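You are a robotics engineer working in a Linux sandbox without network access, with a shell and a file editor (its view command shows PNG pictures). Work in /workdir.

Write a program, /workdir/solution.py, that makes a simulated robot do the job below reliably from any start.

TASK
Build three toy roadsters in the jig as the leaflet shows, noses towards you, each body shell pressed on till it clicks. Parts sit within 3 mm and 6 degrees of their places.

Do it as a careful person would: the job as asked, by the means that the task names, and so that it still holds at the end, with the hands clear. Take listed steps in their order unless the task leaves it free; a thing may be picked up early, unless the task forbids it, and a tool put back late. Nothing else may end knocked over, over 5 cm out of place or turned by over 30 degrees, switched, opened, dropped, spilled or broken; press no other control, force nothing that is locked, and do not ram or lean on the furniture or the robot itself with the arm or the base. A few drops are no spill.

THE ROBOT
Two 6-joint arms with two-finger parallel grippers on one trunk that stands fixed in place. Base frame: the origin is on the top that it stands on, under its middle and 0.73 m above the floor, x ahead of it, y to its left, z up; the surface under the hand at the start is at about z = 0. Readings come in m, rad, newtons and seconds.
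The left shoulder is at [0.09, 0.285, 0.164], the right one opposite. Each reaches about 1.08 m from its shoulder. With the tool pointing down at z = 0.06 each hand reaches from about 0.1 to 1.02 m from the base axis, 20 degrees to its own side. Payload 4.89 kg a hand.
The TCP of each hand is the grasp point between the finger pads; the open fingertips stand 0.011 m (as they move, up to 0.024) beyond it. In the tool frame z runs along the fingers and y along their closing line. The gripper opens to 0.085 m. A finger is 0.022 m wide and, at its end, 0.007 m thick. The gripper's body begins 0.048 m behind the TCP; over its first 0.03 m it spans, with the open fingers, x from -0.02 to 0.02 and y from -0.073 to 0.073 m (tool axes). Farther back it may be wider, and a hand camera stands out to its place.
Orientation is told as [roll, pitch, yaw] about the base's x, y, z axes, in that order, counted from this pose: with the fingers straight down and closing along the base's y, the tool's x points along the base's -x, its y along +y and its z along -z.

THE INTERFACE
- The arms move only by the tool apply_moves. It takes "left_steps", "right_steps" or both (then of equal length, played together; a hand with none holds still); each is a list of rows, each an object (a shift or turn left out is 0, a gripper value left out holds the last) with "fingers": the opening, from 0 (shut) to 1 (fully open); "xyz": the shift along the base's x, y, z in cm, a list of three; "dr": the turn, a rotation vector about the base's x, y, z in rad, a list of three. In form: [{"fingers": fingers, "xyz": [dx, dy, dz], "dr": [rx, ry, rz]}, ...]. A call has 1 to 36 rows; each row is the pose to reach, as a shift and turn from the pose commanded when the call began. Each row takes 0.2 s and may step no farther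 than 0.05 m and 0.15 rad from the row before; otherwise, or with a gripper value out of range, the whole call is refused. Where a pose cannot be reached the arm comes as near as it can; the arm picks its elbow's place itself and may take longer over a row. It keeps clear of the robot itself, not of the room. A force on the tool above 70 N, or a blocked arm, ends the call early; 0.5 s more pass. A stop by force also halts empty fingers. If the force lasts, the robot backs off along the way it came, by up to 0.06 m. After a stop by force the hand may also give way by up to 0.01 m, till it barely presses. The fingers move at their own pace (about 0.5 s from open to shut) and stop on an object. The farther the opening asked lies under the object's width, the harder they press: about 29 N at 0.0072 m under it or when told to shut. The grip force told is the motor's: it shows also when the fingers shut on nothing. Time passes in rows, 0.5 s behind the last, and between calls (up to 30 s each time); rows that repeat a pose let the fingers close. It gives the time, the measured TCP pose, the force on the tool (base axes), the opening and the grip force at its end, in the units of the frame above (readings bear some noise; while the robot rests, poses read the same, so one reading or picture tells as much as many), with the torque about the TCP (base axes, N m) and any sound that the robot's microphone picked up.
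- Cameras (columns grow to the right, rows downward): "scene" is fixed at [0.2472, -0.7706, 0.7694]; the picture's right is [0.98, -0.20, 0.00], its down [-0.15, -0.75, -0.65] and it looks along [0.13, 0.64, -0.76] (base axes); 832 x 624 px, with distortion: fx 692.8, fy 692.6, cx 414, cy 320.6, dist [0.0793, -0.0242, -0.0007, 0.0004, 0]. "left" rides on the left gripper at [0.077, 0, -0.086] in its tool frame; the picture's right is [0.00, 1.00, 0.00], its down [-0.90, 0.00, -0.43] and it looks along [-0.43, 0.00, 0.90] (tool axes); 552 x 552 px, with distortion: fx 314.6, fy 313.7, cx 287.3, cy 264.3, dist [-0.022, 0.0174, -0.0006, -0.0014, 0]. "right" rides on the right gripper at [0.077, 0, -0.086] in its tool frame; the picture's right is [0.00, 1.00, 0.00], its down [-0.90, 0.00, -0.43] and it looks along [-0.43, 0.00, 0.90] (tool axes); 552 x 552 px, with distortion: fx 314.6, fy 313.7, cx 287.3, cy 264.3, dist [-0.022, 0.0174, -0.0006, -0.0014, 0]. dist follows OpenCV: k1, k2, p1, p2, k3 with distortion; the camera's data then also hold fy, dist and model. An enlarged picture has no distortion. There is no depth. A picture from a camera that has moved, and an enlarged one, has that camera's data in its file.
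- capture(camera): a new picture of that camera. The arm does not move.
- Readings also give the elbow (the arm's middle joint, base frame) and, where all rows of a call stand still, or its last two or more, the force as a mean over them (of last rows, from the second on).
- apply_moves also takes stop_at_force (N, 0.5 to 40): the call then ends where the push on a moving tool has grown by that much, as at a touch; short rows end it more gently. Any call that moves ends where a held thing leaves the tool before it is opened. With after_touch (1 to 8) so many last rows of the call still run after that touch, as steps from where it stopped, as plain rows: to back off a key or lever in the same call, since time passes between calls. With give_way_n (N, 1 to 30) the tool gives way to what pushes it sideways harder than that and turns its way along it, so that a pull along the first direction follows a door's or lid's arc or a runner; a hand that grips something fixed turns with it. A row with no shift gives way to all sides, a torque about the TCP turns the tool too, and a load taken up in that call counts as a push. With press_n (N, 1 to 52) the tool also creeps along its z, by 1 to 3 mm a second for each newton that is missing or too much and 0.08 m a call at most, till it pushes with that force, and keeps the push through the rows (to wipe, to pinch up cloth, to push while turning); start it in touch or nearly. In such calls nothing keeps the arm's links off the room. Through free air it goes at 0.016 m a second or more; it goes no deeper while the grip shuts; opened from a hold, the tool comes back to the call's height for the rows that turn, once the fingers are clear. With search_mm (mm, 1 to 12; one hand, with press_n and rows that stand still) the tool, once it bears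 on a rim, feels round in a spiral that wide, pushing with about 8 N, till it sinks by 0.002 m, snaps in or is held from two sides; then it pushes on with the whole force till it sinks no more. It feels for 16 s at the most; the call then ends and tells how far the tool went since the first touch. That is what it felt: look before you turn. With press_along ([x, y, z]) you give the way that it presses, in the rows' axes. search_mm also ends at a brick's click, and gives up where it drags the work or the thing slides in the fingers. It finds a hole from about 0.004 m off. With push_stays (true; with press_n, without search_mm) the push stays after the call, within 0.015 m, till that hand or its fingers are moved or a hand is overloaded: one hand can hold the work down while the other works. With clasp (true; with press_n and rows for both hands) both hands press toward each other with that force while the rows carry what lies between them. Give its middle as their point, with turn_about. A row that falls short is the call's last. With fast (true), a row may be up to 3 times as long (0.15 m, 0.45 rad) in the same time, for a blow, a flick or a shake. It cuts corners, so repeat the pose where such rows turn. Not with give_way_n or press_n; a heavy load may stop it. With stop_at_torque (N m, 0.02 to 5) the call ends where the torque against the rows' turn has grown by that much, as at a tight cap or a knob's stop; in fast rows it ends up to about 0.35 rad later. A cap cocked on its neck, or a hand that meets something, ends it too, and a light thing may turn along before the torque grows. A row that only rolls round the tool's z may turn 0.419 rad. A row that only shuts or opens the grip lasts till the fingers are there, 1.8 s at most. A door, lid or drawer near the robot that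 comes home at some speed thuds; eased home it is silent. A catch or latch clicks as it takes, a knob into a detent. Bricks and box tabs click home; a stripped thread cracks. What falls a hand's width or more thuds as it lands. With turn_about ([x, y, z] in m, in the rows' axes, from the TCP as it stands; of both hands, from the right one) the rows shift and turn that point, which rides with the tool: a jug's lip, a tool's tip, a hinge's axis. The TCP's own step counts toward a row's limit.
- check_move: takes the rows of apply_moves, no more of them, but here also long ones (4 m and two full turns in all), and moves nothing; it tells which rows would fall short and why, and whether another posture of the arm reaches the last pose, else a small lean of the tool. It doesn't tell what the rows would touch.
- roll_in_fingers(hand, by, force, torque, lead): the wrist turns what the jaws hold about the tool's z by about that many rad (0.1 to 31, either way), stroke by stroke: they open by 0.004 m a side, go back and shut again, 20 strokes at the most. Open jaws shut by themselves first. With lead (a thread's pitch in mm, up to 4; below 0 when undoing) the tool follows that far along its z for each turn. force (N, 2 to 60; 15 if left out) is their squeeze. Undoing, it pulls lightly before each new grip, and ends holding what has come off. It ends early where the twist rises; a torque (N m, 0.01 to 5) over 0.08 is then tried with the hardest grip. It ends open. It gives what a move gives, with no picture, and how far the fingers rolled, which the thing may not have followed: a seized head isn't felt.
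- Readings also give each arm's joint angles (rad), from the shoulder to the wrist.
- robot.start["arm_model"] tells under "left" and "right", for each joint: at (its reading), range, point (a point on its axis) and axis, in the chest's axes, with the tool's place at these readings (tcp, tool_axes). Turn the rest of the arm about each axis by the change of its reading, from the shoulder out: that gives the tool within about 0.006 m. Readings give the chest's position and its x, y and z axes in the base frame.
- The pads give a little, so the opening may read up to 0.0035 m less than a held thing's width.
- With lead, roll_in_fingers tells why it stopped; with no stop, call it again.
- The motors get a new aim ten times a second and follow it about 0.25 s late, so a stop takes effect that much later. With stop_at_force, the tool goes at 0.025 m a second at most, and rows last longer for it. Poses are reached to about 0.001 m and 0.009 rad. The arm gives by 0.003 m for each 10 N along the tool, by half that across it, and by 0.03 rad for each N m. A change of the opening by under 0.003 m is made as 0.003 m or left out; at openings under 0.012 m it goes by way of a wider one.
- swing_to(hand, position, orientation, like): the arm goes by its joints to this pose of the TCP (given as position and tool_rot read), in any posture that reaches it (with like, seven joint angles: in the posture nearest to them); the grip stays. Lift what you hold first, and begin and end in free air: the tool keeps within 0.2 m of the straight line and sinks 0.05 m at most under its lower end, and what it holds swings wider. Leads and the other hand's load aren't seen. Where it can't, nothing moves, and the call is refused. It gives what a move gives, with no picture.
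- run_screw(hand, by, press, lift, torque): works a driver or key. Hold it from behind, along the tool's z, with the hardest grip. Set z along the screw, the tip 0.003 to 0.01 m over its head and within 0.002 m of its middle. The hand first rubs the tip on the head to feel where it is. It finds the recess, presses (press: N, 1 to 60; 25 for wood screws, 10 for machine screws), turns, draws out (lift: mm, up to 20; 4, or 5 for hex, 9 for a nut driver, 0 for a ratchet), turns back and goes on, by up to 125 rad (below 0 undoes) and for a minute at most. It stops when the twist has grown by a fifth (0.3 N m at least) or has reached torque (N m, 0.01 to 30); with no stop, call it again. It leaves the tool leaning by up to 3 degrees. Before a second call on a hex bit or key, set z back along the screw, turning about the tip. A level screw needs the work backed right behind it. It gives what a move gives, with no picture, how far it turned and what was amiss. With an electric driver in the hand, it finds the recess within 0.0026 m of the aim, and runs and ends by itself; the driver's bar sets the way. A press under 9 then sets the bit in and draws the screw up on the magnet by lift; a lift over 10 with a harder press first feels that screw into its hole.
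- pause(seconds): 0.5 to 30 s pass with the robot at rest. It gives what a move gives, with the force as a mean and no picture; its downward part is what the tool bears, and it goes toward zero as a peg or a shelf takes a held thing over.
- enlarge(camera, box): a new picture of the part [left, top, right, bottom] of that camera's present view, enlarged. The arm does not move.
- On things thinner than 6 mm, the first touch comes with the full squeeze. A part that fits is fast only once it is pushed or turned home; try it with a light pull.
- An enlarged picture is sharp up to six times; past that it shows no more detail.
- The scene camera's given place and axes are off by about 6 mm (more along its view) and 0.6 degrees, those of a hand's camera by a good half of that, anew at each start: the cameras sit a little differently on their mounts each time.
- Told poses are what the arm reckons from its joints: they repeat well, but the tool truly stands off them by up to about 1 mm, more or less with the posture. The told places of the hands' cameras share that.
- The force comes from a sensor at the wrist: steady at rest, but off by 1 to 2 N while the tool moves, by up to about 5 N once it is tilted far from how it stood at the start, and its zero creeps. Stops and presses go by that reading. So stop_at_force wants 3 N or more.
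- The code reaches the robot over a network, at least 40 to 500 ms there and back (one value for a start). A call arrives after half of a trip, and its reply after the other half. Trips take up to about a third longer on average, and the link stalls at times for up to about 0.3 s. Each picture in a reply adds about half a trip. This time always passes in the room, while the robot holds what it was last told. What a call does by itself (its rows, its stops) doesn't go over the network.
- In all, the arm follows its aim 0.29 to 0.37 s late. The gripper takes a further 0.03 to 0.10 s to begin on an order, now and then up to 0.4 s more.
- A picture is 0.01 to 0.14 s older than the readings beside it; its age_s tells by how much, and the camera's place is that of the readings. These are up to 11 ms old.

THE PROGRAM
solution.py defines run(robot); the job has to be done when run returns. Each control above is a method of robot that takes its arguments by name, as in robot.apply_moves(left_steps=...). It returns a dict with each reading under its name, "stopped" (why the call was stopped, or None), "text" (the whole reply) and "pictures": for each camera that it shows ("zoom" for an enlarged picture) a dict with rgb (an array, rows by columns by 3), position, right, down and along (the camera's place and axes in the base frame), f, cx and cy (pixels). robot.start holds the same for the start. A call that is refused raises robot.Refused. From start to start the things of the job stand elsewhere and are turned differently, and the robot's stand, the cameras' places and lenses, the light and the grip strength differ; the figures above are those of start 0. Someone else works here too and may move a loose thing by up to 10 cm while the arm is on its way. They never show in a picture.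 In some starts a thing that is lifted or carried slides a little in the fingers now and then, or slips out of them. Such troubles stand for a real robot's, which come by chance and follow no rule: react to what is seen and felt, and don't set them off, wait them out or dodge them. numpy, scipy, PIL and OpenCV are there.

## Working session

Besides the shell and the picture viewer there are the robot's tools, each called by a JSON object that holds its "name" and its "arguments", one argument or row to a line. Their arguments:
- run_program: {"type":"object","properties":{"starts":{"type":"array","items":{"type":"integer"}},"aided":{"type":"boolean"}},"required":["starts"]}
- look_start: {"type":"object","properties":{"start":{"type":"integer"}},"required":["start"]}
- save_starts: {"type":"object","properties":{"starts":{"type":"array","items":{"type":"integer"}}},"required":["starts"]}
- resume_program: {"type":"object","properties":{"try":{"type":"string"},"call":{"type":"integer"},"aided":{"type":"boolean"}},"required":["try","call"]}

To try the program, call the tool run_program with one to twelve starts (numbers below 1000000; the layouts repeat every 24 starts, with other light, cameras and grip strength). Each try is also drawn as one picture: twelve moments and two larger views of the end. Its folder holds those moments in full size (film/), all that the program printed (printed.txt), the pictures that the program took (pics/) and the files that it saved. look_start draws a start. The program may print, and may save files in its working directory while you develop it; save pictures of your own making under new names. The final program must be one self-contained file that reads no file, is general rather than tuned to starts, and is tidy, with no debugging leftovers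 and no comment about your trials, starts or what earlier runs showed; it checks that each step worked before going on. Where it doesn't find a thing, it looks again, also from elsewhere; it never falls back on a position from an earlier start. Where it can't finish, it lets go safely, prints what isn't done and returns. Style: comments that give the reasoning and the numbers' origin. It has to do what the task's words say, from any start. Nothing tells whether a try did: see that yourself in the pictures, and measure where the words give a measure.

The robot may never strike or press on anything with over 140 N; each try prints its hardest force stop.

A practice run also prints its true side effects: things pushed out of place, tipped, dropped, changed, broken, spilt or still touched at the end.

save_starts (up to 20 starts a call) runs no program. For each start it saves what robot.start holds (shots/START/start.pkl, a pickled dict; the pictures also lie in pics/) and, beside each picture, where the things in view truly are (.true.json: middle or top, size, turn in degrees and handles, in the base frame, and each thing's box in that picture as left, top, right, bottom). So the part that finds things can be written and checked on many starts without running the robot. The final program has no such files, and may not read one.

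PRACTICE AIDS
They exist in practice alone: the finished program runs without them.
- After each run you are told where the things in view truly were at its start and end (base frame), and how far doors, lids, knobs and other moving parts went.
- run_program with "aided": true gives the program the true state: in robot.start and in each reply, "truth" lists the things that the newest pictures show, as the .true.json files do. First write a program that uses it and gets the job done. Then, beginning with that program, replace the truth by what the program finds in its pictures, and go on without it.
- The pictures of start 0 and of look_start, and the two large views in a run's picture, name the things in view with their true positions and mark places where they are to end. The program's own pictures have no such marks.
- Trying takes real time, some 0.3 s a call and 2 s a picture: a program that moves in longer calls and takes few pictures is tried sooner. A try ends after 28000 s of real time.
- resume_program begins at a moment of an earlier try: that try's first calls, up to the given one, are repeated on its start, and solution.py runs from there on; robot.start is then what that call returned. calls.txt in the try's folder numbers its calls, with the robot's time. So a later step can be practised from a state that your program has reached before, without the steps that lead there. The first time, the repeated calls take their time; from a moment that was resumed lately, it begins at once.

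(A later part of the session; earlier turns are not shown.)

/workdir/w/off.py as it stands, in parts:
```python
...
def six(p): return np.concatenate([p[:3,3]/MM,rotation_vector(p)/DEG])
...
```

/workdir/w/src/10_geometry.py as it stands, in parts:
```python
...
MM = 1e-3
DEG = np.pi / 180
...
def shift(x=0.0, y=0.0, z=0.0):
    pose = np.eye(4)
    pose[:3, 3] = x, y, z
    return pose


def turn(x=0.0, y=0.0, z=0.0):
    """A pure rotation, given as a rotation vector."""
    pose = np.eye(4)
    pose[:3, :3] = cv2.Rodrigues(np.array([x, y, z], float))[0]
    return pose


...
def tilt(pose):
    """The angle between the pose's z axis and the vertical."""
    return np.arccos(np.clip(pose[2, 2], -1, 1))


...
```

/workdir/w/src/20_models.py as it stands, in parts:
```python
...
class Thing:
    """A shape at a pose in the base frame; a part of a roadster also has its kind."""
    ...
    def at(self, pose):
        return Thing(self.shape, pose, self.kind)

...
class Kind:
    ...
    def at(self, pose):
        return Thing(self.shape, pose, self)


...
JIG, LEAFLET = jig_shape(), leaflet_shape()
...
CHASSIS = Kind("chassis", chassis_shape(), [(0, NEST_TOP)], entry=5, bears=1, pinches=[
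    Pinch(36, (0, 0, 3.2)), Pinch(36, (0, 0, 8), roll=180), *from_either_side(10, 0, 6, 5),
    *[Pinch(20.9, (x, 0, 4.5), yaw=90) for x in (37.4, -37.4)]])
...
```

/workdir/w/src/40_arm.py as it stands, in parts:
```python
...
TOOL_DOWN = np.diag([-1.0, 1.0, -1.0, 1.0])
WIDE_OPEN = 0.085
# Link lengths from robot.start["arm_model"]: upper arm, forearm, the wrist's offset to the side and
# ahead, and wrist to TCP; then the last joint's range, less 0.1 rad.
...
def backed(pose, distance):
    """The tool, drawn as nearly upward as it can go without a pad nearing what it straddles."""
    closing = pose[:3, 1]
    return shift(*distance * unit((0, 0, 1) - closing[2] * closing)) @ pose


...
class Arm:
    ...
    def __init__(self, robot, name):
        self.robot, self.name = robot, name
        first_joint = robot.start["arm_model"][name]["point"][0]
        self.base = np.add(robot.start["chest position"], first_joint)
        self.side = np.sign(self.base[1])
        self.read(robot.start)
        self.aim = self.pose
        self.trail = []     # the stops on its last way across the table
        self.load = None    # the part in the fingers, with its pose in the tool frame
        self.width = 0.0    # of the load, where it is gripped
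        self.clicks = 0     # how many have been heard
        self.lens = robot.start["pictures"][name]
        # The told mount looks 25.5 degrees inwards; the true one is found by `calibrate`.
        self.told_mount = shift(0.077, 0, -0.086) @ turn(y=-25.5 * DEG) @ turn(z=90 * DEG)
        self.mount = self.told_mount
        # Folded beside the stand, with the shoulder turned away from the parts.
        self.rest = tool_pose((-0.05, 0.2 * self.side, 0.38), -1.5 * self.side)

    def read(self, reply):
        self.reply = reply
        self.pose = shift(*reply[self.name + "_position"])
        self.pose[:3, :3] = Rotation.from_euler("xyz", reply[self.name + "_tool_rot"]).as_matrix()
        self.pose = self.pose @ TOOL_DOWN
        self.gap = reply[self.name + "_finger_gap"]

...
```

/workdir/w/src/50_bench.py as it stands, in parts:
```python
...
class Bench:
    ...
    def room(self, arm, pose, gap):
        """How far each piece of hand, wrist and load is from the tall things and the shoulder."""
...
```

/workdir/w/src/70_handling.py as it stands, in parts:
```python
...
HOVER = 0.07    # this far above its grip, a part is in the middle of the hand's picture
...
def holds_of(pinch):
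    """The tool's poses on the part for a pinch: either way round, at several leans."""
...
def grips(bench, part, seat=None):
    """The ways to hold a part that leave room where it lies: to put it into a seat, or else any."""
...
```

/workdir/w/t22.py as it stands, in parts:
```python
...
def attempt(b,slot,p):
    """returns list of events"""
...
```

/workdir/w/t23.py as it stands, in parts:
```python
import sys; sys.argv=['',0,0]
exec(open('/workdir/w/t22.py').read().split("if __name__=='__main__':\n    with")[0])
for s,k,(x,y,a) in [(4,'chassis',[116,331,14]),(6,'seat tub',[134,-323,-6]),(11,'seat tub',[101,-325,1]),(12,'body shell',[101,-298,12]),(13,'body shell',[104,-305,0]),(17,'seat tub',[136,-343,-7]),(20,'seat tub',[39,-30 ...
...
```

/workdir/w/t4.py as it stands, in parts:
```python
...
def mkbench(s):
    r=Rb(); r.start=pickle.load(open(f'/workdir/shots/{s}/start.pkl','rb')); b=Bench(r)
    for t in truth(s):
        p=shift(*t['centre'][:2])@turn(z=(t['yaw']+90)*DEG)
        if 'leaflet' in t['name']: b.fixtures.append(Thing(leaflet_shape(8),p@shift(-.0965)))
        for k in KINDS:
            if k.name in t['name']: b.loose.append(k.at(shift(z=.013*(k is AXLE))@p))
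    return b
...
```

View /workdir/runs/027_start107/film.png

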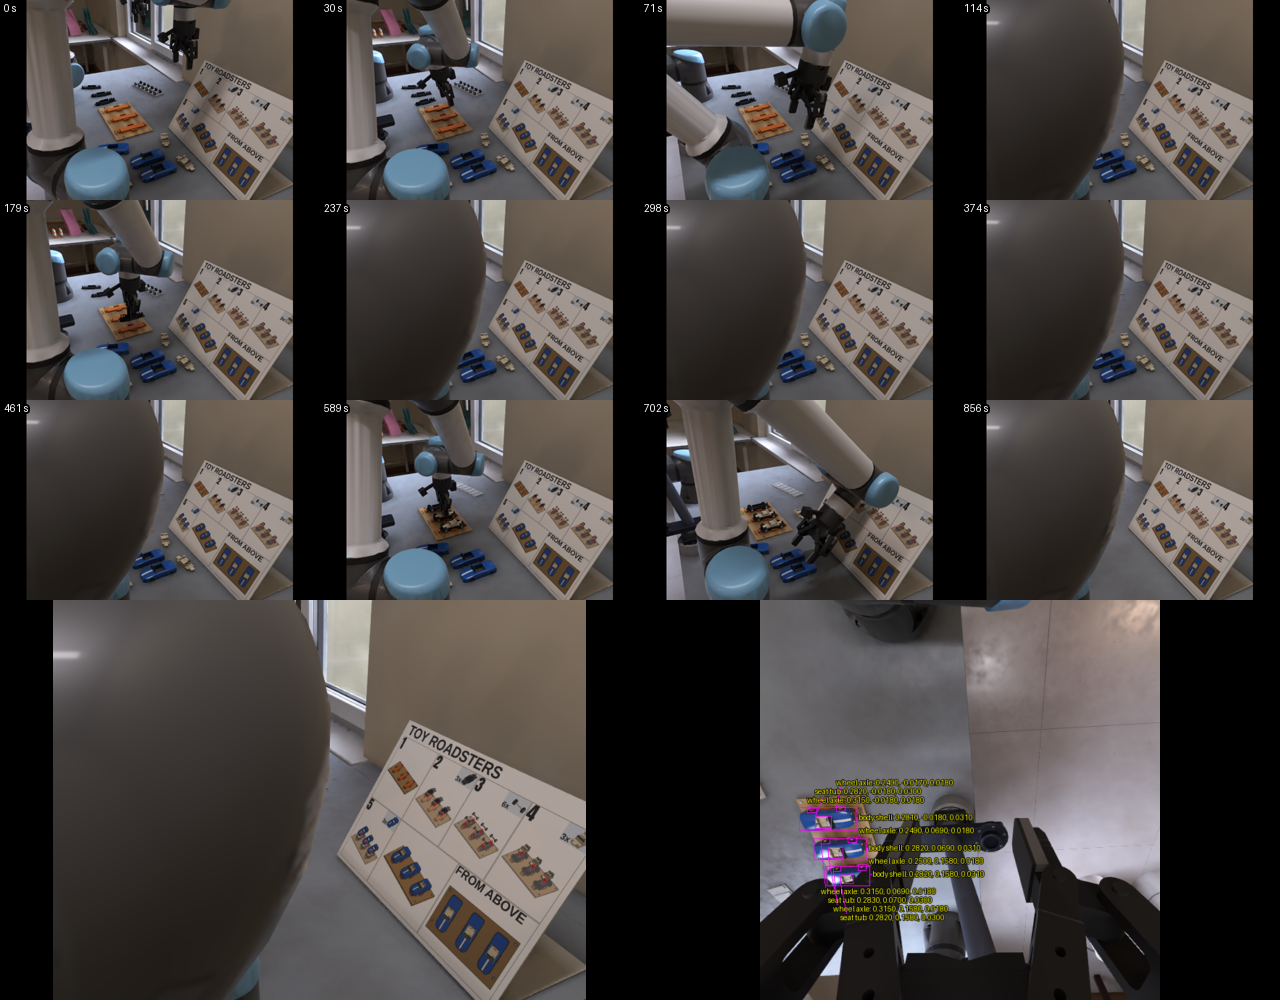

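{"name": "run_program", "arguments": {
  "starts": [112,113,114,115,116,117,118,119,120,121,122,123]
}}

```text
start 112: the program ran to its end; ended at 648 s after 316 calls; force stops 0; side effects: none; picture: runs/028_start112/film.png
truly, at the start (base frame, m): roadster chassis middle [0.209, 0.152, 0.007], turned -74.0 degrees; wheel axle middle [0.391, 0.334, 0.013], turned -9.0 degrees; wheel axle middle [0.386, 0.302, 0.013], turned -9.0 degrees; seat tub middle [0.37, -0.24, 0.013], turned -3.0 degrees; roadster chassis middle [0.239, 0.22, 0.007], turned -89.0 degrees; wheel axle middle [0.381, 0.27, 0.013], turned -9.0 degrees; wheel axle middle [0.375, 0.239, 0.013], turned -9.0 degrees; seat tub middle [0.359, -0.339, 0.013], turned -5.0 degrees; roadster chassis middle [0.151, 0.324, 0.007], turned -90.0 degrees; wheel axle middle [0.37, 0.207, 0.013], turned -9.0 degrees; wheel axle middle [0.365, 0.176, 0.013], turned -9.0 degrees; seat tub middle [0.332, -0.48, 0.013], turned -64.0 degrees; body shell middle [0.27, -0.212, 0.015], turned -87.0 degrees; body shell middle [0.247, -0.296, 0.015], turned -89.0 degrees; body shell middle [0.189, -0.39, 0.015], turned -92.0 degrees; roadster leaflet middle [0.547, -0.337, 0.133], turned -94.0 degrees
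truly, at the end (base frame, m): wheel axle middle [0.249, -0.117, 0.018], turned -90.0 degrees; wheel axle middle [0.25, -0.03, 0.018], turned -90.0 degrees; seat tub middle [0.282, -0.031, 0.03], turned -90.0 degrees; roadster chassis middle [0.281, -0.03, 0.021], turned -90.0 degrees; wheel axle middle [0.315, -0.117, 0.018], turned -90.0 degrees; wheel axle middle [0.315, 0.057, 0.018], turned -89.0 degrees; seat tub middle [0.282, -0.118, 0.03], turned -91.0 degrees; wheel axle middle [0.316, -0.031, 0.018], turned -89.0 degrees; wheel axle middle [0.249, 0.057, 0.018], turned -90.0 degrees; seat tub middle [0.282, 0.057, 0.03], turned -90.0 degrees; body shell middle [0.281, -0.118, 0.031], turned -90.0 degrees; body shell middle [0.281, -0.03, 0.031], turned -90.0 degrees; body shell middle [0.281, 0.058, 0.031], turned -90.0 degrees
Trying again: the fingers did not get hold of the chassis as planned.
Three roadsters stand in the jig.

start 113: the program ran to its end; ended at 575 s after 297 calls; force stops 0; side effects: none; picture: runs/028_start113/film.png
truly, at the start (base frame, m): roadster chassis middle [0.258, 0.264, 0.007], turned -74.0 degrees; wheel axle middle [0.437, 0.393, 0.013], turned -27.0 degrees; wheel axle middle [0.423, 0.364, 0.013], turned -27.0 degrees; seat tub middle [0.37, -0.139, 0.013], turned 8.0 degrees; roadster chassis middle [0.13, 0.28, 0.007], turned -87.0 degrees; wheel axle middle [0.408, 0.336, 0.013], turned -27.0 degrees; wheel axle middle [0.393, 0.307, 0.013], turned -27.0 degrees; seat tub middle [0.365, -0.249, 0.013], turned 5.0 degrees; roadster chassis middle [0.248, 0.426, 0.007], turned -57.0 degrees; wheel axle middle [0.379, 0.279, 0.013], turned -27.0 degrees; wheel axle middle [0.364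, 0.25, 0.013], turned -27.0 degrees; seat tub middle [0.128, -0.289, 0.013], turned -97.0 degrees; body shell middle [0.225, -0.122, 0.015], turned -95.0 degrees; body shell middle [0.248, -0.208, 0.015], turned -97.0 degrees; body shell middle [0.243, -0.289, 0.015], turned -94.0 degrees; axle rack middle [0.401, 0.322, 0.004], turned -117.0 degrees
truly, at the end (base frame, m): roadster chassis middle [0.281, -0.019, 0.021], turned -90.0 degrees; wheel axle middle [0.25, 0.157, 0.018], turned -90.0 degrees; wheel axle middle [0.315, 0.069, 0.018], turned -90.0 degrees; seat tub middle [0.282, 0.069, 0.03], turned -90.0 degrees; roadster chassis middle [0.282, 0.157, 0.021], turned -90.0 degrees; wheel axle middle [0.316, -0.019, 0.018], turned -89.0 degrees; wheel axle middle [0.315, 0.157, 0.018], turned -90.0 degrees; seat tub middle [0.282, -0.018, 0.03], turned -90.0 degrees; roadster chassis middle [0.282, 0.069, 0.021], turned -90.0 degrees; wheel axle middle [0.249, -0.018, 0.018], turned -90.0 degrees; wheel axle middle [0.249, 0.07, 0.018], turned -90.0 degrees; seat tub middle [0.283, 0.157, 0.03], turned -90.0 degrees; body shell middle [0.281, -0.019, 0.031], turned -90.0 degrees; body shell middle [0.282, 0.069, 0.031], turned -90.0 degrees; body shell middle [0.282, 0.157, 0.031], turned -90.0 degrees
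Three roadsters stand in the jig.

start 114: the program ran to its end; ended at 619 s after 293 calls; force stops 0; side effects: none; picture: runs/028_start114/film.png
truly, at the start (base frame, m): roadster chassis middle [0.179, 0.135, 0.007], turned -63.0 degrees; wheel axle middle [0.364, 0.324, 0.013], turned 11.0 degrees; wheel axle middle [0.37, 0.293, 0.013], turned 11.0 degrees; seat tub middle [0.389, -0.157, 0.013], turned -24.0 degrees; roadster chassis middle [0.256, 0.244, 0.007], turned -87.0 degrees; wheel axle middle [0.376, 0.261, 0.013], turned 11.0 degrees; wheel axle middle [0.382, 0.23, 0.013], turned 11.0 degrees; seat tub middle [0.374, -0.353, 0.013], turned -24.0 degrees; roadster chassis middle [0.214, 0.309, 0.007], turned -86.0 degrees; wheel axle middle [0.388, 0.198, 0.013], turned 11.0 degrees; wheel axle middle [0.394, 0.167, 0.013], turned 11.0 degrees; seat tub middle [0.325, -0.48, 0.013], turned -106.0 degrees; body shell middle [0.144, -0.187, 0.015], turned -106.0 degrees; body shell middle [0.269, -0.272, 0.015], turned -85.0 degrees; body shell middle [0.256, -0.35, 0.015], turned -77.0 degrees; roadster leaflet middle [0.558, -0.283, 0.133], turned -91.0 degrees
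truly, at the end (base frame, m): wheel axle middle [0.249, -0.119, 0.018], turned -90.0 degrees; wheel axle middle [0.315, -0.119, 0.018], turned -90.0 degrees; seat tub middle [0.282, -0.031, 0.03], turned -90.0 degrees; roadster chassis middle [0.281, -0.031, 0.021], turned -90.0 degrees; wheel axle middle [0.316, -0.03, 0.018], turned -90.0 degrees; wheel axle middle [0.25, -0.031, 0.018], turned -90.0 degrees; seat tub middle [0.282, -0.119, 0.03], turned -90.0 degrees; wheel axle middle [0.315, 0.057, 0.018], turned -90.0 degrees; wheel axle middle [0.249, 0.058, 0.018], turned -90.0 degrees; seat tub middle [0.282, 0.058, 0.03], turned -90.0 degrees; body shell middle [0.281, -0.119, 0.031], turned -90.0 degrees; body shell middle [0.281, -0.031, 0.031], turned -90.0 degrees; body shell middle [0.282, 0.057, 0.031], turned -90.0 degrees
Three roadsters stand in the jig.

start 115: the program ran to its end; ended at 977 s after 263 calls; force stops 0; side effects: none; picture: runs/028_start115/film.png
truly, at the start (base frame, m): roadster chassis middle [0.188, 0.196, 0.007], turned -84.0 degrees; wheel axle middle [0.484, 0.342, 0.013], turned -26.0 degrees; wheel axle middle [0.47, 0.313, 0.013], turned -26.0 degrees; seat tub middle [0.292, -0.174, 0.013], turned -13.0 degrees; roadster chassis middle [0.141, 0.278, 0.007], turned -93.0 degrees; wheel axle middle [0.456, 0.284, 0.013], turned -26.0 degrees; wheel axle middle [0.442, 0.255, 0.013], turned -26.0 degrees; seat tub middle [0.337, -0.357, 0.013], turned 18.0 degrees; roadster chassis middle [0.212, 0.379, 0.007], turned -74.0 degrees; wheel axle middle [0.428, 0.227, 0.013], turned -26.0 degrees; wheel axle middle [0.414, 0.198, 0.013], turned -26.0 degrees; seat tub middle [0.25,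 -0.423, 0.013], turned -110.0 degrees; body shell middle [0.141, -0.174, 0.015], turned -78.0 degrees; body shell middle [0.267, -0.259, 0.015], turned -90.0 degrees; body shell middle [0.213, -0.341, 0.015], turned -99.0 degrees; roadster leaflet middle [0.538, -0.255, 0.133], turned -102.0 degrees
truly, at the end (base frame, m): roadster chassis middle [0.281, -0.068, 0.021], turned -90.0 degrees; wheel axle middle [0.484, 0.342, 0.013], turned -26.0 degrees; wheel axle middle [0.47, 0.313, 0.013], turned -26.0 degrees; seat tub middle [0.292, -0.174, 0.013], turned -13.0 degrees; roadster chassis middle [0.1, 0.353, 0.007], turned -87.0 degrees; wheel axle middle [0.456, 0.284, 0.013], turned -26.0 degrees; wheel axle middle [0.442, 0.255, 0.013], turned -26.0 degrees; seat tub middle [0.337, -0.357, 0.013], turned 18.0 degrees; roadster chassis middle [0.282, 0.02, 0.021], turned -90.0 degrees; wheel axle middle [0.428, 0.227, 0.013], turned -26.0 degrees; wheel axle middle [0.414, 0.198, 0.013], turned -26.0 degrees; seat tub middle [0.25, -0.423, 0.013], turned -110.0 degrees; body shell middle [0.141, -0.174, 0.015], turned -78.0 degrees; body shell middle [0.267, -0.259, 0.015], turned -90.0 degrees; body shell middle [0.213, -0.341, 0.015], turned -99.0 degrees
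Trying again: the fingers did not get hold of the chassis as planned.
Stopped: no chassis is to be found within reach.
Not done: the chassis of roadster 3 is not in; the rear wheel axle of roadster 1 is not in; the front wheel axle of roadster 1 is not in; the rear wheel axle of roadster 2 is not in; the front wheel axle of roadster 2 is not in; the rear wheel axle of roadster 3 is not in; the front wheel axle of roadster 3 is not in; the seat tub of roadster 1 is not in; the seat tub of roadster 2 is not in; the seat tub of roadster 3 is not in; the body shell of roadster 1 is not in; the body shell of roadster 2 is not in; the body shell of roadster 3 is not in.

start 116: the program ran to its end; ended at 684 s after 319 calls; force stops 0; side effects: none; picture: runs/028_start116/film.png
truly, at the start (base frame, m): roadster chassis middle [0.17, 0.242, 0.007], turned -83.0 degrees; wheel axle middle [0.447, 0.33, 0.013], turned 17.0 degrees; wheel axle middle [0.456, 0.299, 0.013], turned 17.0 degrees; seat tub middle [0.374, -0.112, 0.013], turned -22.0 degrees; roadster chassis middle [0.301, 0.328, 0.007], turned -67.0 degrees; wheel axle middle [0.466, 0.268, 0.013], turned 17.0 degrees; wheel axle middle [0.475, 0.238, 0.013], turned 17.0 degrees; seat tub middle [0.36, -0.273, 0.013], turned 15.0 degrees; roadster chassis middle [0.272, 0.436, 0.007], turned -113.0 degrees; wheel axle middle [0.484, 0.207, 0.013], turned 17.0 degrees; wheel axle middle [0.493, 0.176, 0.013], turned 17.0 degrees; seat tub middle [0.118, -0.301, 0.013], turned -123.0 degrees; body shell middle [0.234, -0.112, 0.015], turned -92.0 degrees; body shell middle [0.231, -0.203, 0.015], turned -87.0 degrees; body shell middle [0.233, -0.28, 0.015], turned -92.0 degrees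; roadster leaflet middle [0.539, -0.283, 0.133], turned -83.0 degrees
truly, at the end (base frame, m): roadster chassis middle [0.282, 0.07, 0.021], turned -90.0 degrees; wheel axle middle [0.315, -0.018, 0.018], turned -90.0 degrees; wheel axle middle [0.249, -0.019, 0.018], turned -90.0 degrees; seat tub middle [0.283, 0.07, 0.03], turned -90.0 degrees; roadster chassis middle [0.281, -0.018, 0.021], turned -90.0 degrees; wheel axle middle [0.315, 0.07, 0.018], turned -90.0 degrees; wheel axle middle [0.25, 0.07, 0.018], turned -90.0 degrees; seat tub middle [0.282, -0.018, 0.03], turned -90.0 degrees; roadster chassis middle [0.282, 0.158, 0.021], turned -90.0 degrees; wheel axle middle [0.249, 0.157, 0.018], turned -90.0 degrees; wheel axle middle [0.315, 0.158, 0.018], turned -90.0 degrees; seat tub middle [0.282, 0.158, 0.03], turned -90.0 degrees; body shell middle [0.281, -0.018, 0.031], turned -90.0 degrees; body shell middle [0.282, 0.07, 0.031], turned -90.0 degrees; body shell middle [0.282, 0.158, 0.031], turned -90.0 degrees
Three roadsters stand in the jig.

start 117: the program ran to its end; ended at 692 s after 298 calls; force stops 0; side effects: none; picture: runs/028_start117/film.png
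truly, at the start (base frame, m): roadster chassis middle [0.19, 0.18, 0.007], turned -89.0 degrees; wheel axle middle [0.444, 0.355, 0.013], turned -29.0 degrees; wheel axle middle [0.428, 0.327, 0.013], turned -29.0 degrees; seat tub middle [0.364, -0.261, 0.013], turned 1.0 degrees; roadster chassis middle [0.257, 0.246, 0.007], turned -96.0 degrees; wheel axle middle [0.413, 0.299, 0.013], turned -29.0 degrees; wheel axle middle [0.397, 0.271, 0.013], turned -29.0 degrees; seat tub middle [0.369, -0.377, 0.013], turned 2.0 degrees; roadster chassis middle [0.193, 0.329, 0.007], turned -75.0 degrees; wheel axle middle [0.382, 0.243, 0.013], turned -29.0 degrees; wheel axle middle [0.366, 0.215, 0.013], turned -29.0 degrees; seat tub middle [0.333, -0.459, 0.013], turned -88.0 degrees; body shell middle [0.15, -0.215, 0.015], turned -88.0 degrees; body shell middle [0.245, -0.291, 0.015], turned -101.0 degrees; body shell middle [0.241, -0.384, 0.015], turned -103.0 degrees; roadster leaflet middle [0.56, -0.351, 0.133], turned -105.0 degrees
truly, at the end (base frame, m): roadster chassis middle [0.281, -0.03, 0.021], turned -90.0 degrees; wheel axle middle [0.25, 0.058, 0.018], turned -90.0 degrees; wheel axle middle [0.315, 0.058, 0.018], turned -90.0 degrees; seat tub middle [0.282, -0.03, 0.03], turned -90.0 degrees; wheel axle middle [0.249, -0.03, 0.018], turned -90.0 degrees; wheel axle middle [0.315, -0.031, 0.018], turned -90.0 degrees; seat tub middle [0.282, -0.118, 0.03], turned -90.0 degrees; roadster chassis middle [0.281, 0.058, 0.021], turned -90.0 degrees; wheel axle middle [0.316, -0.119, 0.018], turned -90.0 degrees; wheel axle middle [0.249, -0.118, 0.018], turned -90.0 degrees; seat tub middle [0.283, 0.058, 0.03], turned -90.0 degrees; body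 shell middle [0.281, -0.118, 0.031], turned -90.0 degrees; body shell middle [0.281, -0.03, 0.031], turned -90.0 degrees; body shell middle [0.281, 0.058, 0.031], turned -90.0 degrees
Three roadsters stand in the jig.

start 118: the program ran to its end; ended at 677 s after 316 calls; force stops 0; side effects: none; picture: runs/028_start118/film.png
truly, at the start (base frame, m): roadster chassis middle [0.146, 0.206, 0.007], turned -98.0 degrees; wheel axle middle [0.423, 0.375, 0.013], turned -4.0 degrees; wheel axle middle [0.42, 0.343, 0.013], turned -4.0 degrees; seat tub middle [0.395, -0.141, 0.013], turned -32.0 degrees; roadster chassis middle [0.293, 0.209, 0.007], turned -107.0 degrees; wheel axle middle [0.418, 0.311, 0.013], turned -4.0 degrees; wheel axle middle [0.415, 0.279, 0.013], turned -4.0 degrees; seat tub middle [0.409, -0.306, 0.013], turned -26.0 degrees; roadster chassis middle [0.201, 0.37, 0.007], turned -121.0 degrees; wheel axle middle [0.413, 0.247, 0.013], turned -4.0 degrees; wheel axle middle [0.41, 0.215, 0.013], turned -4.0 degrees; seat tub middle [0.362, -0.424, 0.013], turned -112.0 degrees; body shell middle [0.248, -0.173, 0.015], turned -104.0 degrees; body shell middle [0.258, -0.253, 0.015], turned -94.0 degrees; body shell middle [0.242, -0.325, 0.015], turned -90.0 degrees; roadster leaflet middle [0.587, -0.257, 0.133], turned -90.0 degrees
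truly, at the end (base frame, m): roadster chassis middle [0.282, 0.019, 0.021], turned -90.0 degrees; wheel axle middle [0.315, -0.068, 0.018], turned -90.0 degrees; wheel axle middle [0.249, -0.069, 0.018], turned -90.0 degrees; seat tub middle [0.283, 0.02, 0.03], turned -90.0 degrees; roadster chassis middle [0.281, -0.068, 0.021], turned -90.0 degrees; wheel axle middle [0.316, 0.107, 0.018], turned -90.0 degrees; wheel axle middle [0.25, 0.019, 0.018], turned -90.0 degrees; seat tub middle [0.282, -0.068, 0.03], turned -90.0 degrees; wheel axle middle [0.315, 0.02, 0.018], turned -90.0 degrees; wheel axle middle [0.25, 0.108, 0.018], turned -90.0 degrees; seat tub middle [0.283, 0.107, 0.03], turned -90.0 degrees; body shell middle [0.281, -0.068, 0.031], turned -90.0 degrees; body shell middle [0.282, 0.019, 0.031], turned -90.0 degrees; body shell middle [0.282, 0.108, 0.031], turned -90.0 degrees
Trying again: the fingers did not get hold of the chassis as planned.
Three roadsters stand in the jig.

start 119: the program ran to its end; ended at 596 s after 298 calls; force stops 0; side effects: none; picture: runs/028_start119/film.png
truly, at the start (base frame, m): roadster chassis middle [0.126, 0.138, 0.007], turned -47.0 degrees; wheel axle middle [0.416, 0.34, 0.013], turned -19.0 degrees; wheel axle middle [0.405, 0.31, 0.013], turned -19.0 degrees; seat tub middle [0.372, -0.227, 0.013], turned -12.0 degrees; roadster chassis middle [0.177, 0.233, 0.007], turned -94.0 degrees; wheel axle middle [0.394, 0.28, 0.013], turned -19.0 degrees; wheel axle middle [0.384, 0.25, 0.013], turned -19.0 degrees; seat tub middle [0.351, -0.371, 0.013], turned -13.0 degrees; roadster chassis middle [0.18, 0.331, 0.007], turned -90.0 degrees; wheel axle middle [0.373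, 0.22, 0.013], turned -19.0 degrees; wheel axle middle [0.363, 0.189, 0.013], turned -19.0 degrees; seat tub middle [0.288, -0.473, 0.013], turned -77.0 degrees; body shell middle [0.246, -0.211, 0.015], turned -86.0 degrees; body shell middle [0.236, -0.287, 0.015], turned -88.0 degrees; body shell middle [0.21, -0.382, 0.015], turned -100.0 degrees; roadster leaflet middle [0.526, -0.379, 0.133], turned -95.0 degrees
truly, at the end (base frame, m): roadster chassis middle [0.281, -0.031, 0.021], turned -90.0 degrees; wheel axle middle [0.315, 0.058, 0.018], turned -90.0 degrees; wheel axle middle [0.249, -0.118, 0.018], turned -90.0 degrees; seat tub middle [0.282, -0.118, 0.03], turned -90.0 degrees; wheel axle middle [0.316, -0.031, 0.018], turned -90.0 degrees; wheel axle middle [0.315, -0.117, 0.018], turned -90.0 degrees; seat tub middle [0.283, -0.031, 0.03], turned -90.0 degrees; wheel axle middle [0.25, -0.031, 0.018], turned -90.0 degrees; wheel axle middle [0.249, 0.057, 0.018], turned -90.0 degrees; seat tub middle [0.283, 0.058, 0.03], turned -90.0 degrees; body shell middle [0.281, -0.118, 0.031], turned -90.0 degrees; body shell middle [0.281, -0.031, 0.031], turned -90.0 degrees; body shell middle [0.282, 0.058, 0.031], turned -90.0 degrees
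Three roadsters stand in the jig.

start 120: the program ran to its end; ended at 684 s after 310 calls; force stops 0; side effects: none; picture: runs/028_start120/film.png
truly, at the start (base frame, m): roadster chassis middle [0.318, 0.225, 0.007], turned -92.0 degrees; wheel axle middle [0.426, 0.284, 0.013], turned 34.0 degrees; wheel axle middle [0.445, 0.258, 0.013], turned 34.0 degrees; seat tub middle [0.383, -0.17, 0.013], turned -14.0 degrees; roadster chassis middle [0.15, 0.216, 0.007], turned -103.0 degrees; wheel axle middle [0.463, 0.231, 0.013], turned 34.0 degrees; wheel axle middle [0.481, 0.205, 0.013], turned 34.0 degrees; seat tub middle [0.321, -0.335, 0.013], turned -1.0 degrees; roadster chassis middle [0.259, 0.393, 0.007], turned -98.0 degrees; wheel axle middle [0.499, 0.179, 0.013], turned 34.0 degrees; wheel axle middle [0.517, 0.152, 0.013], turned 34.0 degrees; seat tub middle [0.196, -0.437, 0.013], turned -108.0 degrees; body shell middle [0.238, -0.169, 0.015], turned -107.0 degrees; body shell middle [0.258, -0.253, 0.015], turned -94.0 degrees; body shell middle [0.2, -0.345, 0.015], turned -93.0 degrees; roadster leaflet middle [0.57, -0.293, 0.133], turned -76.0 degrees
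truly, at the end (base frame, m): roadster chassis middle [0.281, -0.069, 0.021], turned -90.0 degrees; wheel axle middle [0.249, -0.068, 0.018], turned -90.0 degrees; wheel axle middle [0.315, 0.02, 0.018], turned -90.0 degrees; seat tub middle [0.282, -0.069, 0.03], turned -90.0 degrees; roadster chassis middle [0.282, 0.019, 0.021], turned -90.0 degrees; wheel axle middle [0.315, -0.069, 0.018], turned -90.0 degrees; wheel axle middle [0.249, 0.02, 0.018], turned -90.0 degrees; seat tub middle [0.283, 0.019, 0.03], turned -90.0 degrees; roadster chassis middle [0.282, 0.108, 0.021], turned -90.0 degrees; wheel axle middle [0.25, 0.108, 0.018], turned -90.0 degrees; wheel axle middle [0.316, 0.108, 0.018], turned -90.0 degrees; seat tub middle [0.283, 0.108, 0.03], turned -90.0 degrees; body shell middle [0.282, 0.019, 0.031], turned -90.0 degrees; body shell middle [0.281, -0.069, 0.031], turned -90.0 degrees; body shell middle [0.282, 0.108, 0.031], turned -90.0 degrees
Three roadsters stand in the jig.

start 121: the program ran to its end; ended at 729 s after 318 calls; force stops 0; side effects: none; picture: runs/028_start121/film.png
truly, at the start (base frame, m): roadster chassis middle [0.227, 0.176, 0.007], turned -94.0 degrees; wheel axle middle [0.354, 0.347, 0.013], turned 3.0 degrees; wheel axle middle [0.356, 0.315, 0.013], turned 3.0 degrees; seat tub middle [0.366, -0.228, 0.013], turned -13.0 degrees; roadster chassis middle [0.215, 0.25, 0.007], turned -94.0 degrees; wheel axle middle [0.358, 0.283, 0.013], turned 3.0 degrees; wheel axle middle [0.359, 0.251, 0.013], turned 3.0 degrees; seat tub middle [0.303, -0.372, 0.013], turned -21.0 degrees; roadster chassis middle [0.24, 0.335, 0.007], turned -114.0 degrees; wheel axle middle [0.361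, 0.219, 0.013], turned 3.0 degrees; wheel axle middle [0.363, 0.187, 0.013], turned 3.0 degrees; seat tub middle [0.319, -0.495, 0.013], turned -98.0 degrees; body shell middle [0.119, -0.215, 0.015], turned -88.0 degrees; body shell middle [0.254, -0.262, 0.015], turned -78.0 degrees; body shell middle [0.197, -0.377, 0.015], turned -101.0 degrees; roadster leaflet middle [0.563, -0.295, 0.133], turned -71.0 degrees
truly, at the end (base frame, m): wheel axle middle [0.249, -0.119, 0.018], turned -90.0 degrees; wheel axle middle [0.315, -0.031, 0.018], turned -90.0 degrees; seat tub middle [0.282, -0.119, 0.03], turned -89.0 degrees; roadster chassis middle [0.281, -0.03, 0.021], turned -90.0 degrees; wheel axle middle [0.315, -0.119, 0.018], turned -90.0 degrees; wheel axle middle [0.316, 0.058, 0.018], turned -90.0 degrees; seat tub middle [0.283, -0.031, 0.03], turned -90.0 degrees; wheel axle middle [0.25, -0.031, 0.018], turned -90.0 degrees; wheel axle middle [0.25, 0.058, 0.018], turned -90.0 degrees; seat tub middle [0.282, 0.058, 0.03], turned -90.0 degrees; body shell middle [0.281, -0.118, 0.031], turned -90.0 degrees; body shell middle [0.281, -0.03, 0.031], turned -90.0 degrees; body shell middle [0.281, 0.058, 0.031], turned -90.0 degrees
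Trying again: the fingers did not get hold of the seat tub as planned.
Three roadsters stand in the jig.

start 122: the program ran to its end; ended at 583 s after 295 calls; force stops 0; side effects: none; picture: runs/028_start122/film.png
truly, at the start (base frame, m): roadster chassis middle [0.155, 0.148, 0.007], turned -58.0 degrees; wheel axle middle [0.493, 0.326, 0.013], turned -24.0 degrees; wheel axle middle [0.48, 0.297, 0.013], turned -24.0 degrees; seat tub middle [0.355, -0.232, 0.013], turned -9.0 degrees; roadster chassis middle [0.292, 0.188, 0.007], turned -109.0 degrees; wheel axle middle [0.467, 0.268, 0.013], turned -24.0 degrees; wheel axle middle [0.454, 0.238, 0.013], turned -24.0 degrees; seat tub middle [0.354, -0.405, 0.013], turned 18.0 degrees; roadster chassis middle [0.248, 0.329, 0.007], turned -59.0 degrees; wheel axle middle [0.441, 0.209, 0.013], turned -24.0 degrees; wheel axle middle [0.428, 0.18, 0.013], turned -24.0 degrees; seat tub middle [0.279, -0.493, 0.013], turned -78.0 degrees; body shell middle [0.235, -0.209, 0.015], turned -89.0 degrees; body shell middle [0.257, -0.294, 0.015], turned -111.0 degrees; body shell middle [0.241, -0.389, 0.015], turned -94.0 degrees; roadster leaflet middle [0.518, -0.377, 0.133], turned -83.0 degrees
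truly, at the end (base frame, m): roadster chassis middle [0.281, -0.03, 0.021], turned -90.0 degrees; wheel axle middle [0.316, 0.057, 0.018], turned -90.0 degrees; wheel axle middle [0.249, 0.058, 0.018], turned -90.0 degrees; seat tub middle [0.282, -0.031, 0.03], turned -90.0 degrees; wheel axle middle [0.249, -0.03, 0.018], turned -90.0 degrees; wheel axle middle [0.315, -0.118, 0.018], turned -90.0 degrees; seat tub middle [0.282, -0.118, 0.03], turned -90.0 degrees; wheel axle middle [0.316, -0.031, 0.018], turned -90.0 degrees; wheel axle middle [0.249, -0.118, 0.018], turned -90.0 degrees; seat tub middle [0.283, 0.058, 0.03], turned -90.0 degrees; body shell middle [0.281, -0.118, 0.031], turned -90.0 degrees; body shell middle [0.281, -0.03, 0.031], turned -90.0 degrees; body shell middle [0.281, 0.058, 0.031], turned -90.0 degrees
Three roadsters stand in the jig.

start 123: the program ran to its end; ended at 568 s after 294 calls; force stops 0; side effects: none; picture: runs/028_start123/film.png
truly, at the start (base frame, m): roadster chassis middle [0.189, 0.205, 0.007], turned -83.0 degrees; wheel axle middle [0.466, 0.354, 0.013], turned 1.0 degrees; wheel axle middle [0.467, 0.323, 0.013], turned 1.0 degrees; seat tub middle [0.367, -0.194, 0.013], turned 3.0 degrees; roadster chassis middle [0.352, 0.2, 0.007], turned -96.0 degrees; wheel axle middle [0.467, 0.291, 0.013], turned 1.0 degrees; wheel axle middle [0.468, 0.259, 0.013], turned 1.0 degrees; seat tub middle [0.338, -0.355, 0.013], turned -10.0 degrees; wheel axle middle [0.469, 0.227, 0.013], turned 1.0 degrees; wheel axle middle [0.47, 0.195, 0.013], turned 1.0 degrees; seat tub middle [0.28, -0.445, 0.013], turned -114.0 degrees; body shell middle [0.255, -0.18, 0.015], turned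 -93.0 degrees; body shell middle [0.248, -0.25, 0.015], turned -85.0 degrees; body shell middle [0.235, -0.328, 0.015], turned -85.0 degrees; roadster leaflet middle [0.549, -0.331, 0.133], turned -103.0 degrees; axle rack middle [0.468, 0.275, 0.004], turned -89.0 degrees
truly, at the end (base frame, m): wheel axle middle [0.316, 0.019, 0.018], turned -90.0 degrees; wheel axle middle [0.316, -0.069, 0.018], turned -90.0 degrees; seat tub middle [0.282, -0.069, 0.03], turned -90.0 degrees; wheel axle middle [0.249, -0.069, 0.018], turned -90.0 degrees; wheel axle middle [0.249, 0.019, 0.018], turned -90.0 degrees; seat tub middle [0.282, 0.019, 0.03], turned -90.0 degrees; roadster chassis middle [0.282, 0.019, 0.021], turned -90.0 degrees; wheel axle middle [0.316, 0.107, 0.018], turned -90.0 degrees; wheel axle middle [0.25, 0.108, 0.018], turned -90.0 degrees; seat tub middle [0.283, 0.108, 0.03], turned -90.0 degrees; body shell middle [0.281, -0.069, 0.031], turned -90.0 degrees; body shell middle [0.282, 0.019, 0.031], turned -90.0 degrees; body shell middle [0.282, 0.108, 0.031], turned -90.0 degrees
Three roadsters stand in the jig.
```

```bash
cd /workdir && ls runs/028_start115 runs/028_start115/pics | head -40; ls runs/028_start115/pics | wc -l; cat w/t22.py; ls shots | head -40
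```

```text
runs/028_start115:
calls.txt
film
film.png
pics
printed.txt
solution.py

runs/028_start115/pics:
000_left.json
000_left.png
000_right.json
000_right.png
000_scene.json
000_scene.png
006_zoom.json
006_zoom.png
012_zoom.json
012_zoom.png
019_zoom.json
019_zoom.png
022_zoom.json
022_zoom.png
026_zoom.json
026_zoom.png
029_zoom.json
029_zoom.png
033_zoom.json
033_zoom.png
037_zoom.json
037_zoom.png
044_zoom.json
044_zoom.png
047_zoom.json
047_zoom.png
051_zoom.json
051_zoom.png
054_zoom.json
054_zoom.png
058_zoom.json
142
import os; os.environ['OMP_NUM_THREADS']=os.environ['OPENBLAS_NUM_THREADS']='1'
exec(open('/workdir/w/t4.py').read().split("if __name__=='__main__':\n  rng")[0])
LOW=[]
def fmove(self,*stops,gap=None):
    rows=self.way(*stops)
    for a,r in zip([self.aim]+rows,rows):
        if np.linalg.norm((r-a)[:2,3])>2*MM and self.watch:
            LOW.append(min([finger_room(r,self.gap,[])]+([self.carried(r).bottom] if self.load else [])))
    self.aim=self.pose=stops[-1]
    if gap: self.gap=gap
def ffeel(self,goal,*a,**k): self.aim=self.pose=goal
def frel(self,gap=None): self.load=None; self.gap=gap or self.width+8*MM; self.aim=self.pose=backed(self.aim,.05)
Arm.move=fmove; Arm.feel=ffeel; Arm.reaches=lambda s,p:True; Arm.release=frel; Arm.watch=True
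NOTES=[]
def note(tag,*a): NOTES.append(tag)
def attempt(b,slot,p):
    """returns list of events"""
    ev=[]
    for k in range(4):
        b.loose=[p]+b.others
        keep=[(o,o.kind) for o in b.others]
        for o in b.others: o.kind=None
        g=reach_for(b,slot)
        for o,kd in keep: o.kind=kd
        if not g: return ev+['NOGRIP']
        arm=g.arm; arm.aim=arm.pose=p.pose@g.hold; slot.tried.append(arm.aim); arm.gap=arm.width=g.pinch.width
        arm.load=p.kind.at(inverse(g.hold)); b.loose=list(b.others); NOTES.clear(); draw_out(b,arm)
        if 'draw out' in NOTES: ev.append('draw')
        if g.pinch is p.kind.pinches[0]:
            goal=slot.pose@g.hold; over=shift(z=OVER_PARTS-arm.carried(goal).bottom)@goal
            if finger_room(goal,arm.gap,b.assembly)<-.8*MM: ev.append('fingers')
            elif b.go(arm,over,onward=[goal]):
                arm.aim=goal; arm.release()
                try: 
                    home=arm.aim; b.park(arm); arm.aim=arm.pose=home
                except Trouble: ev.append('NOPARK')
                return ev+['ok']
            else: ev.append('noway')
        load=arm.load; lay_down(b,arm); ev.append('NOLAY' if 'NOLAY' in NOTES else 'laid')
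        p=p.at(backed(arm.aim,-.05)@load.pose); p.pose[2,3]-=p.bottom
    return ev+['FAIL']
def one(s):
    rng=np.random.default_rng(s+SEED); b=mkbench(s); out=[]
    if s==2: b.fixtures.append(Thing(leaflet_shape(8),shift(.4245,-.3846)@turn(z=7.3*DEG)))
    b.root.part=Thing(JIG,shift(.282,JY[s],0)); parts=list(b.loose); b.rack=[p.at(p.pose) for p in parts if p.kind is AXLE]
    for a in b.arms: a.aim=a.pose=a.rest
    for p in parts:
        b.others=[o for o in parts if o is not p]
        for trial in range(1 if p.kind is AXLE else 3+N):
            q=p.at(p.pose)
            if trial>2:
                a=rng.uniform(0,7); q.pose=shift(*rng.uniform(.05,.1)*np.array([np.cos(a),np.sin(a)]))@p.pose
                if any(o.distance(apply(q.pose,q.shape.points)*(1,1,0)+(0,0,.003)).min()<.004 for o in b.others+b.fixtures+[b.jig]): continue
            slots=[x for x in b.slots if x.kind is p.kind]; slot=slots[trial%3 if p.kind is not AXLE else rng.integers(6)]
            for x in b.slots: x.part=None; x.tried=[]
            for x in b.slots[:b.slots.index(slot)]: x.part=x.kind.at(x.pose)
            LOW.clear()
            try: ev=attempt(b,slot,q)
            except Trouble as e:
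                ev=['TROUBLE '+str(e)]
                for a in b.arms: a.aim=a.pose=a.rest; a.load=None
            out.append((int(trial>2),' '.join(ev),s,p.kind.name,slot.nest,np.round(six(q.pose)[[0,1,5]]).tolist(),round(min(LOW,default=1)/MM)))
    return out
JY={}
for s in range(24):
    for r in sorted(glob.glob('/workdir/runs/01[5-9]_start*')):
        if int(r.split('start')[1])%24==s and os.path.exists(r+'/log.pkl'):
            e=[e for e in pickle.load(open(r+'/log.pkl','rb')) if e['tag']=='calibrate']
            if e: JY[s]=e[-1]['things'][0][1][1,3]; break
JY.update({12:-.03,13:.02,14:-.03,15:-.03,16:-.03,17:.07,18:-.03,19:.02,20:.07,21:-.03,22:.02,23:-.03})
N=int(sys.argv[1]); SEED=int(sys.argv[2])
if __name__=='__main__':
    with multiprocessing.Pool(2) as P: A=sum(P.map(one,range(24),1),[])
    for k,v in sorted(collections.Counter(a[:2] for a in A).items()): print(k,v)
    print('lowest',min(a[-1] for a in A))
    for a in A:
        if a[1]!=a[1].lower() or (a[0]==0 and 'laid' in a[1]) or a[-1]<54: print(a)
0
1
10
11
12
13
14
15
16
17
18
19
2
20
21
22
23
3
4
5
6
7
8
9
```

View /workdir/runs/028_start115/film.png

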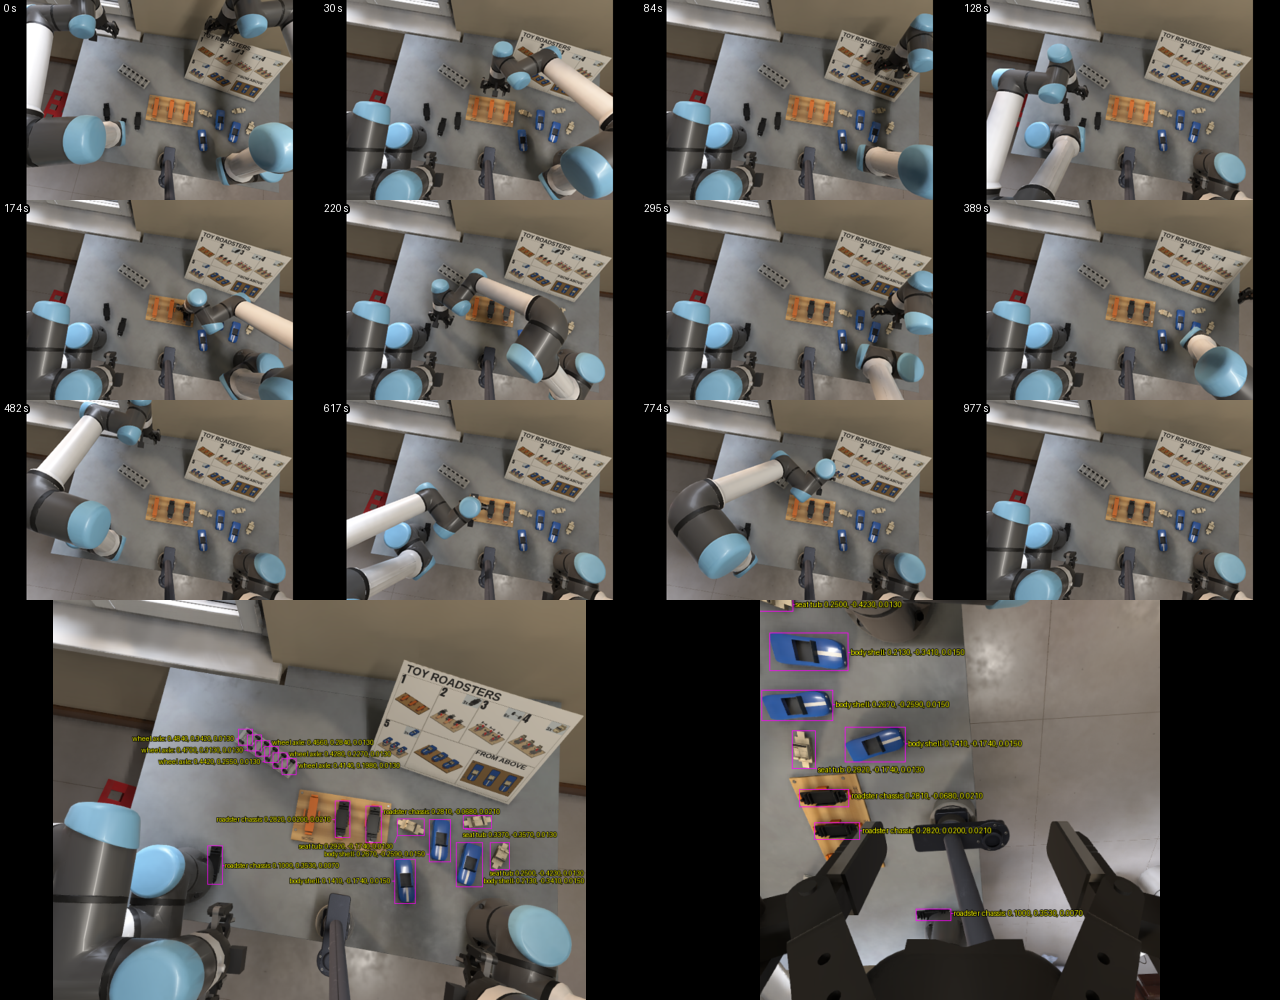

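{"name": "save_starts", "arguments": {
  "starts": [115]
}}

```text
shots/115: start.pkl, pics/000_scene.true.json, pics/000_right.true.json, pics/000_left.true.json
```

```bash
cd /workdir && cat w/t4.py | head -60; cat > w/t30.py <<'EOF'
import sys; sys.argv=['x','0','0']
exec(open('/workdir/w/t22.py').read().split("if __name__=='__main__':\n    with")[0])
b=mkbench(19); print([a.base for a in b.arms])
st=pickle.load(open('/workdir/shots/115/start.pkl','rb')); print(st['chest position'], st['arm_model']['left']['point'][0], st['arm_model']['right']['point'][0])
b.root.part=Thing(JIG,shift(.282,.02,0))
for a in b.arms: a.aim=a.pose=a.rest
p=CHASSIS.at(shift(.1,.353,0)@turn(z=3*DEG))
b.others=[o for o in b.loose if o.kind is not CHASSIS]; b.loose=b.others+[p]
slot=b.slots[2]
for x in b.slots[:2]: x.part=x.kind.at(x.pose)
for seat in (slot.pose,None):
    for g in grips(b,p,seat): print(seat is None,g.arm.name,round(g.cost,2),CHASSIS.pinches.index(g.pinch),six(p.pose@g.hold@TOOL_DOWN))
for i,pinch in enumerate(CHASSIS.pinches):
  for arm in b.arms:
    out=[]
    for hold in holds_of(pinch):
        pose=p.pose@hold
        if tilt(pose@TOOL_DOWN)>62*DEG: continue
        out.append([int(b.room(arm,backed(pose,k),pinch.width+12*MM).min()/MM) for k in (0,HOVER)])
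    print(i,arm.name,out)
print(attempt(b,slot,p))
EOF
python3 w/t30.py
```

```text
exec(open('/workdir/w/off.py').read().split("if __name")[0])
def truth(s):
    out=[]
    for c in ('scene','left','right'):
        for t in json.load(open(f'/workdir/shots/{s}/pics/000_{c}.true.json'))['things']:
            if not any(np.allclose(t['centre'],u['centre']) for u in out): out.append(t)
    return out
class Rb: pass
def mkbench(s):
    r=Rb(); r.start=pickle.load(open(f'/workdir/shots/{s}/start.pkl','rb')); b=Bench(r)
    for t in truth(s):
        p=shift(*t['centre'][:2])@turn(z=(t['yaw']+90)*DEG)
        if 'leaflet' in t['name']: b.fixtures.append(Thing(leaflet_shape(8),p@shift(-.0965)))
        for k in KINDS:
            if k.name in t['name']: b.loose.append(k.at(shift(z=.013*(k is AXLE))@p))
    return b
if __name__=='__main__':
  rng=np.random.default_rng(0); C=collections.Counter(); t=time.time()
  for s in range(24):
    b=mkbench(s); line=[]
    for p in b.loose:
        if p.kind is AXLE: continue
        home=p.pose
        for trial in range(2):
            if trial:
                a=rng.uniform(0,7); p.pose=shift(*rng.uniform(.05,.1)*np.array([np.cos(a),np.sin(a)]))@home
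                if any(o.distance(apply(p.pose,p.shape.points)).min()<.004 for o in b.loose+b.fixtures if o is not p): continue
            g=min(grips(b,p,p.kind.pinches[:1],shift(.28,0,.016)),key=lambda g:g.cost,default=None); way='direct'
            if not g: g=min(grips(b,p,p.kind.pinches),key=lambda g:g.cost,default=None); way='interim' if g else 'NONE'
            C[trial,way]+=1
            if way!='direct' or g.cost>5: line.append(f'{"moved " if trial else ""}{p.kind.name[-4:]}{p.pose[:2,3]} {heading(p.pose)/DEG:.0f} {way} {g and round(g.cost,1)}')
        p.pose=home
    if line: print(s,'; '.join(line))
  print(C,time.time()-t)
[array([ 0.06, -0.42,  0.16]), array([0.06, 0.42, 0.16])]
[0.0, -0.0001, 0.1641] [0.06, 0.42, 0.0] [0.06, -0.42, 0.0]
0 right [[-75, -78], [-68, -68], [-55, -63], [-57, -61], [-58, -58], [-26, -56], [-75, -94], [-72, -93], [-64, -92], [-75, -78], [-76, -91], [-74, -94], [-70, -93], [-62, -92], [-61, -87], [-67, -67], [-45, -62], [-28, -59]]
0 left [[-1000, -1000], [-1000, -1000], [-1000, -1000], [-59, -84], [-59, -58], [-33, -56], [-1000, -1000], [-1000, -1000], [-1000, -1000], [-1000, -1000], [-1000, -1000], [-1000, -1000], [-1000, -1000], [-90, -92], [-75, -87], [-1000, -1000], [-65, -95], [-28, -61]]
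1 right []
1 left []
2 right []
2 left []
3 right []
3 left []
4 right [[-62, -57], [-64, -61], [-75, -75], [-1000, -1000], [-1000, -1000], [-1000, -1000], [-41, -41], [-14, -35], [-5, -32], [-62, -57], [-50, -50], [-49, -44], [-47, -39], [-37, -37], [-63, -30], [-64, -64], [-74, -1000], [-1000, -1000]]
4 left [[-1000, -1000], [-1000, -1000], [-1000, -1000], [-1000, -1000], [-1000, -1000], [-63, -88], [-1000, -1000], [-30, -35], [-26, -32], [-1000, -1000], [-1000, -1000], [-49, -44], [-47, -39], [-37, -37], [-5, -30], [-1000, -1000], [-1000, -1000], [-1000, -1000]]
5 right [[-70, -65], [-88, -66], [-111, -70], [-1000, -1000], [-1000, -1000], [-1000, -1000], [-37, -37], [-17, -33], [-14, -30], [-114, -68], [-113, -54], [-89, -44], [-63, -39], [-33, -33], [-1000, -1000], [-93, -85], [-1000, -1000], [-1000, -1000]]
5 left [[-1000, -1000], [-1000, -1000], [-1000, -1000], [-1000, -1000], [-1000, -1000], [-1000, -1000], [-1000, -1000], [-30, -65], [-17, -30], [-1000, -1000], [-1000, -1000], [-89, -78], [-63, -52], [-33, -33], [-12, -28], [-1000, -1000], [-1000, -1000], [-1000, -1000]]
['NOGRIP']
```

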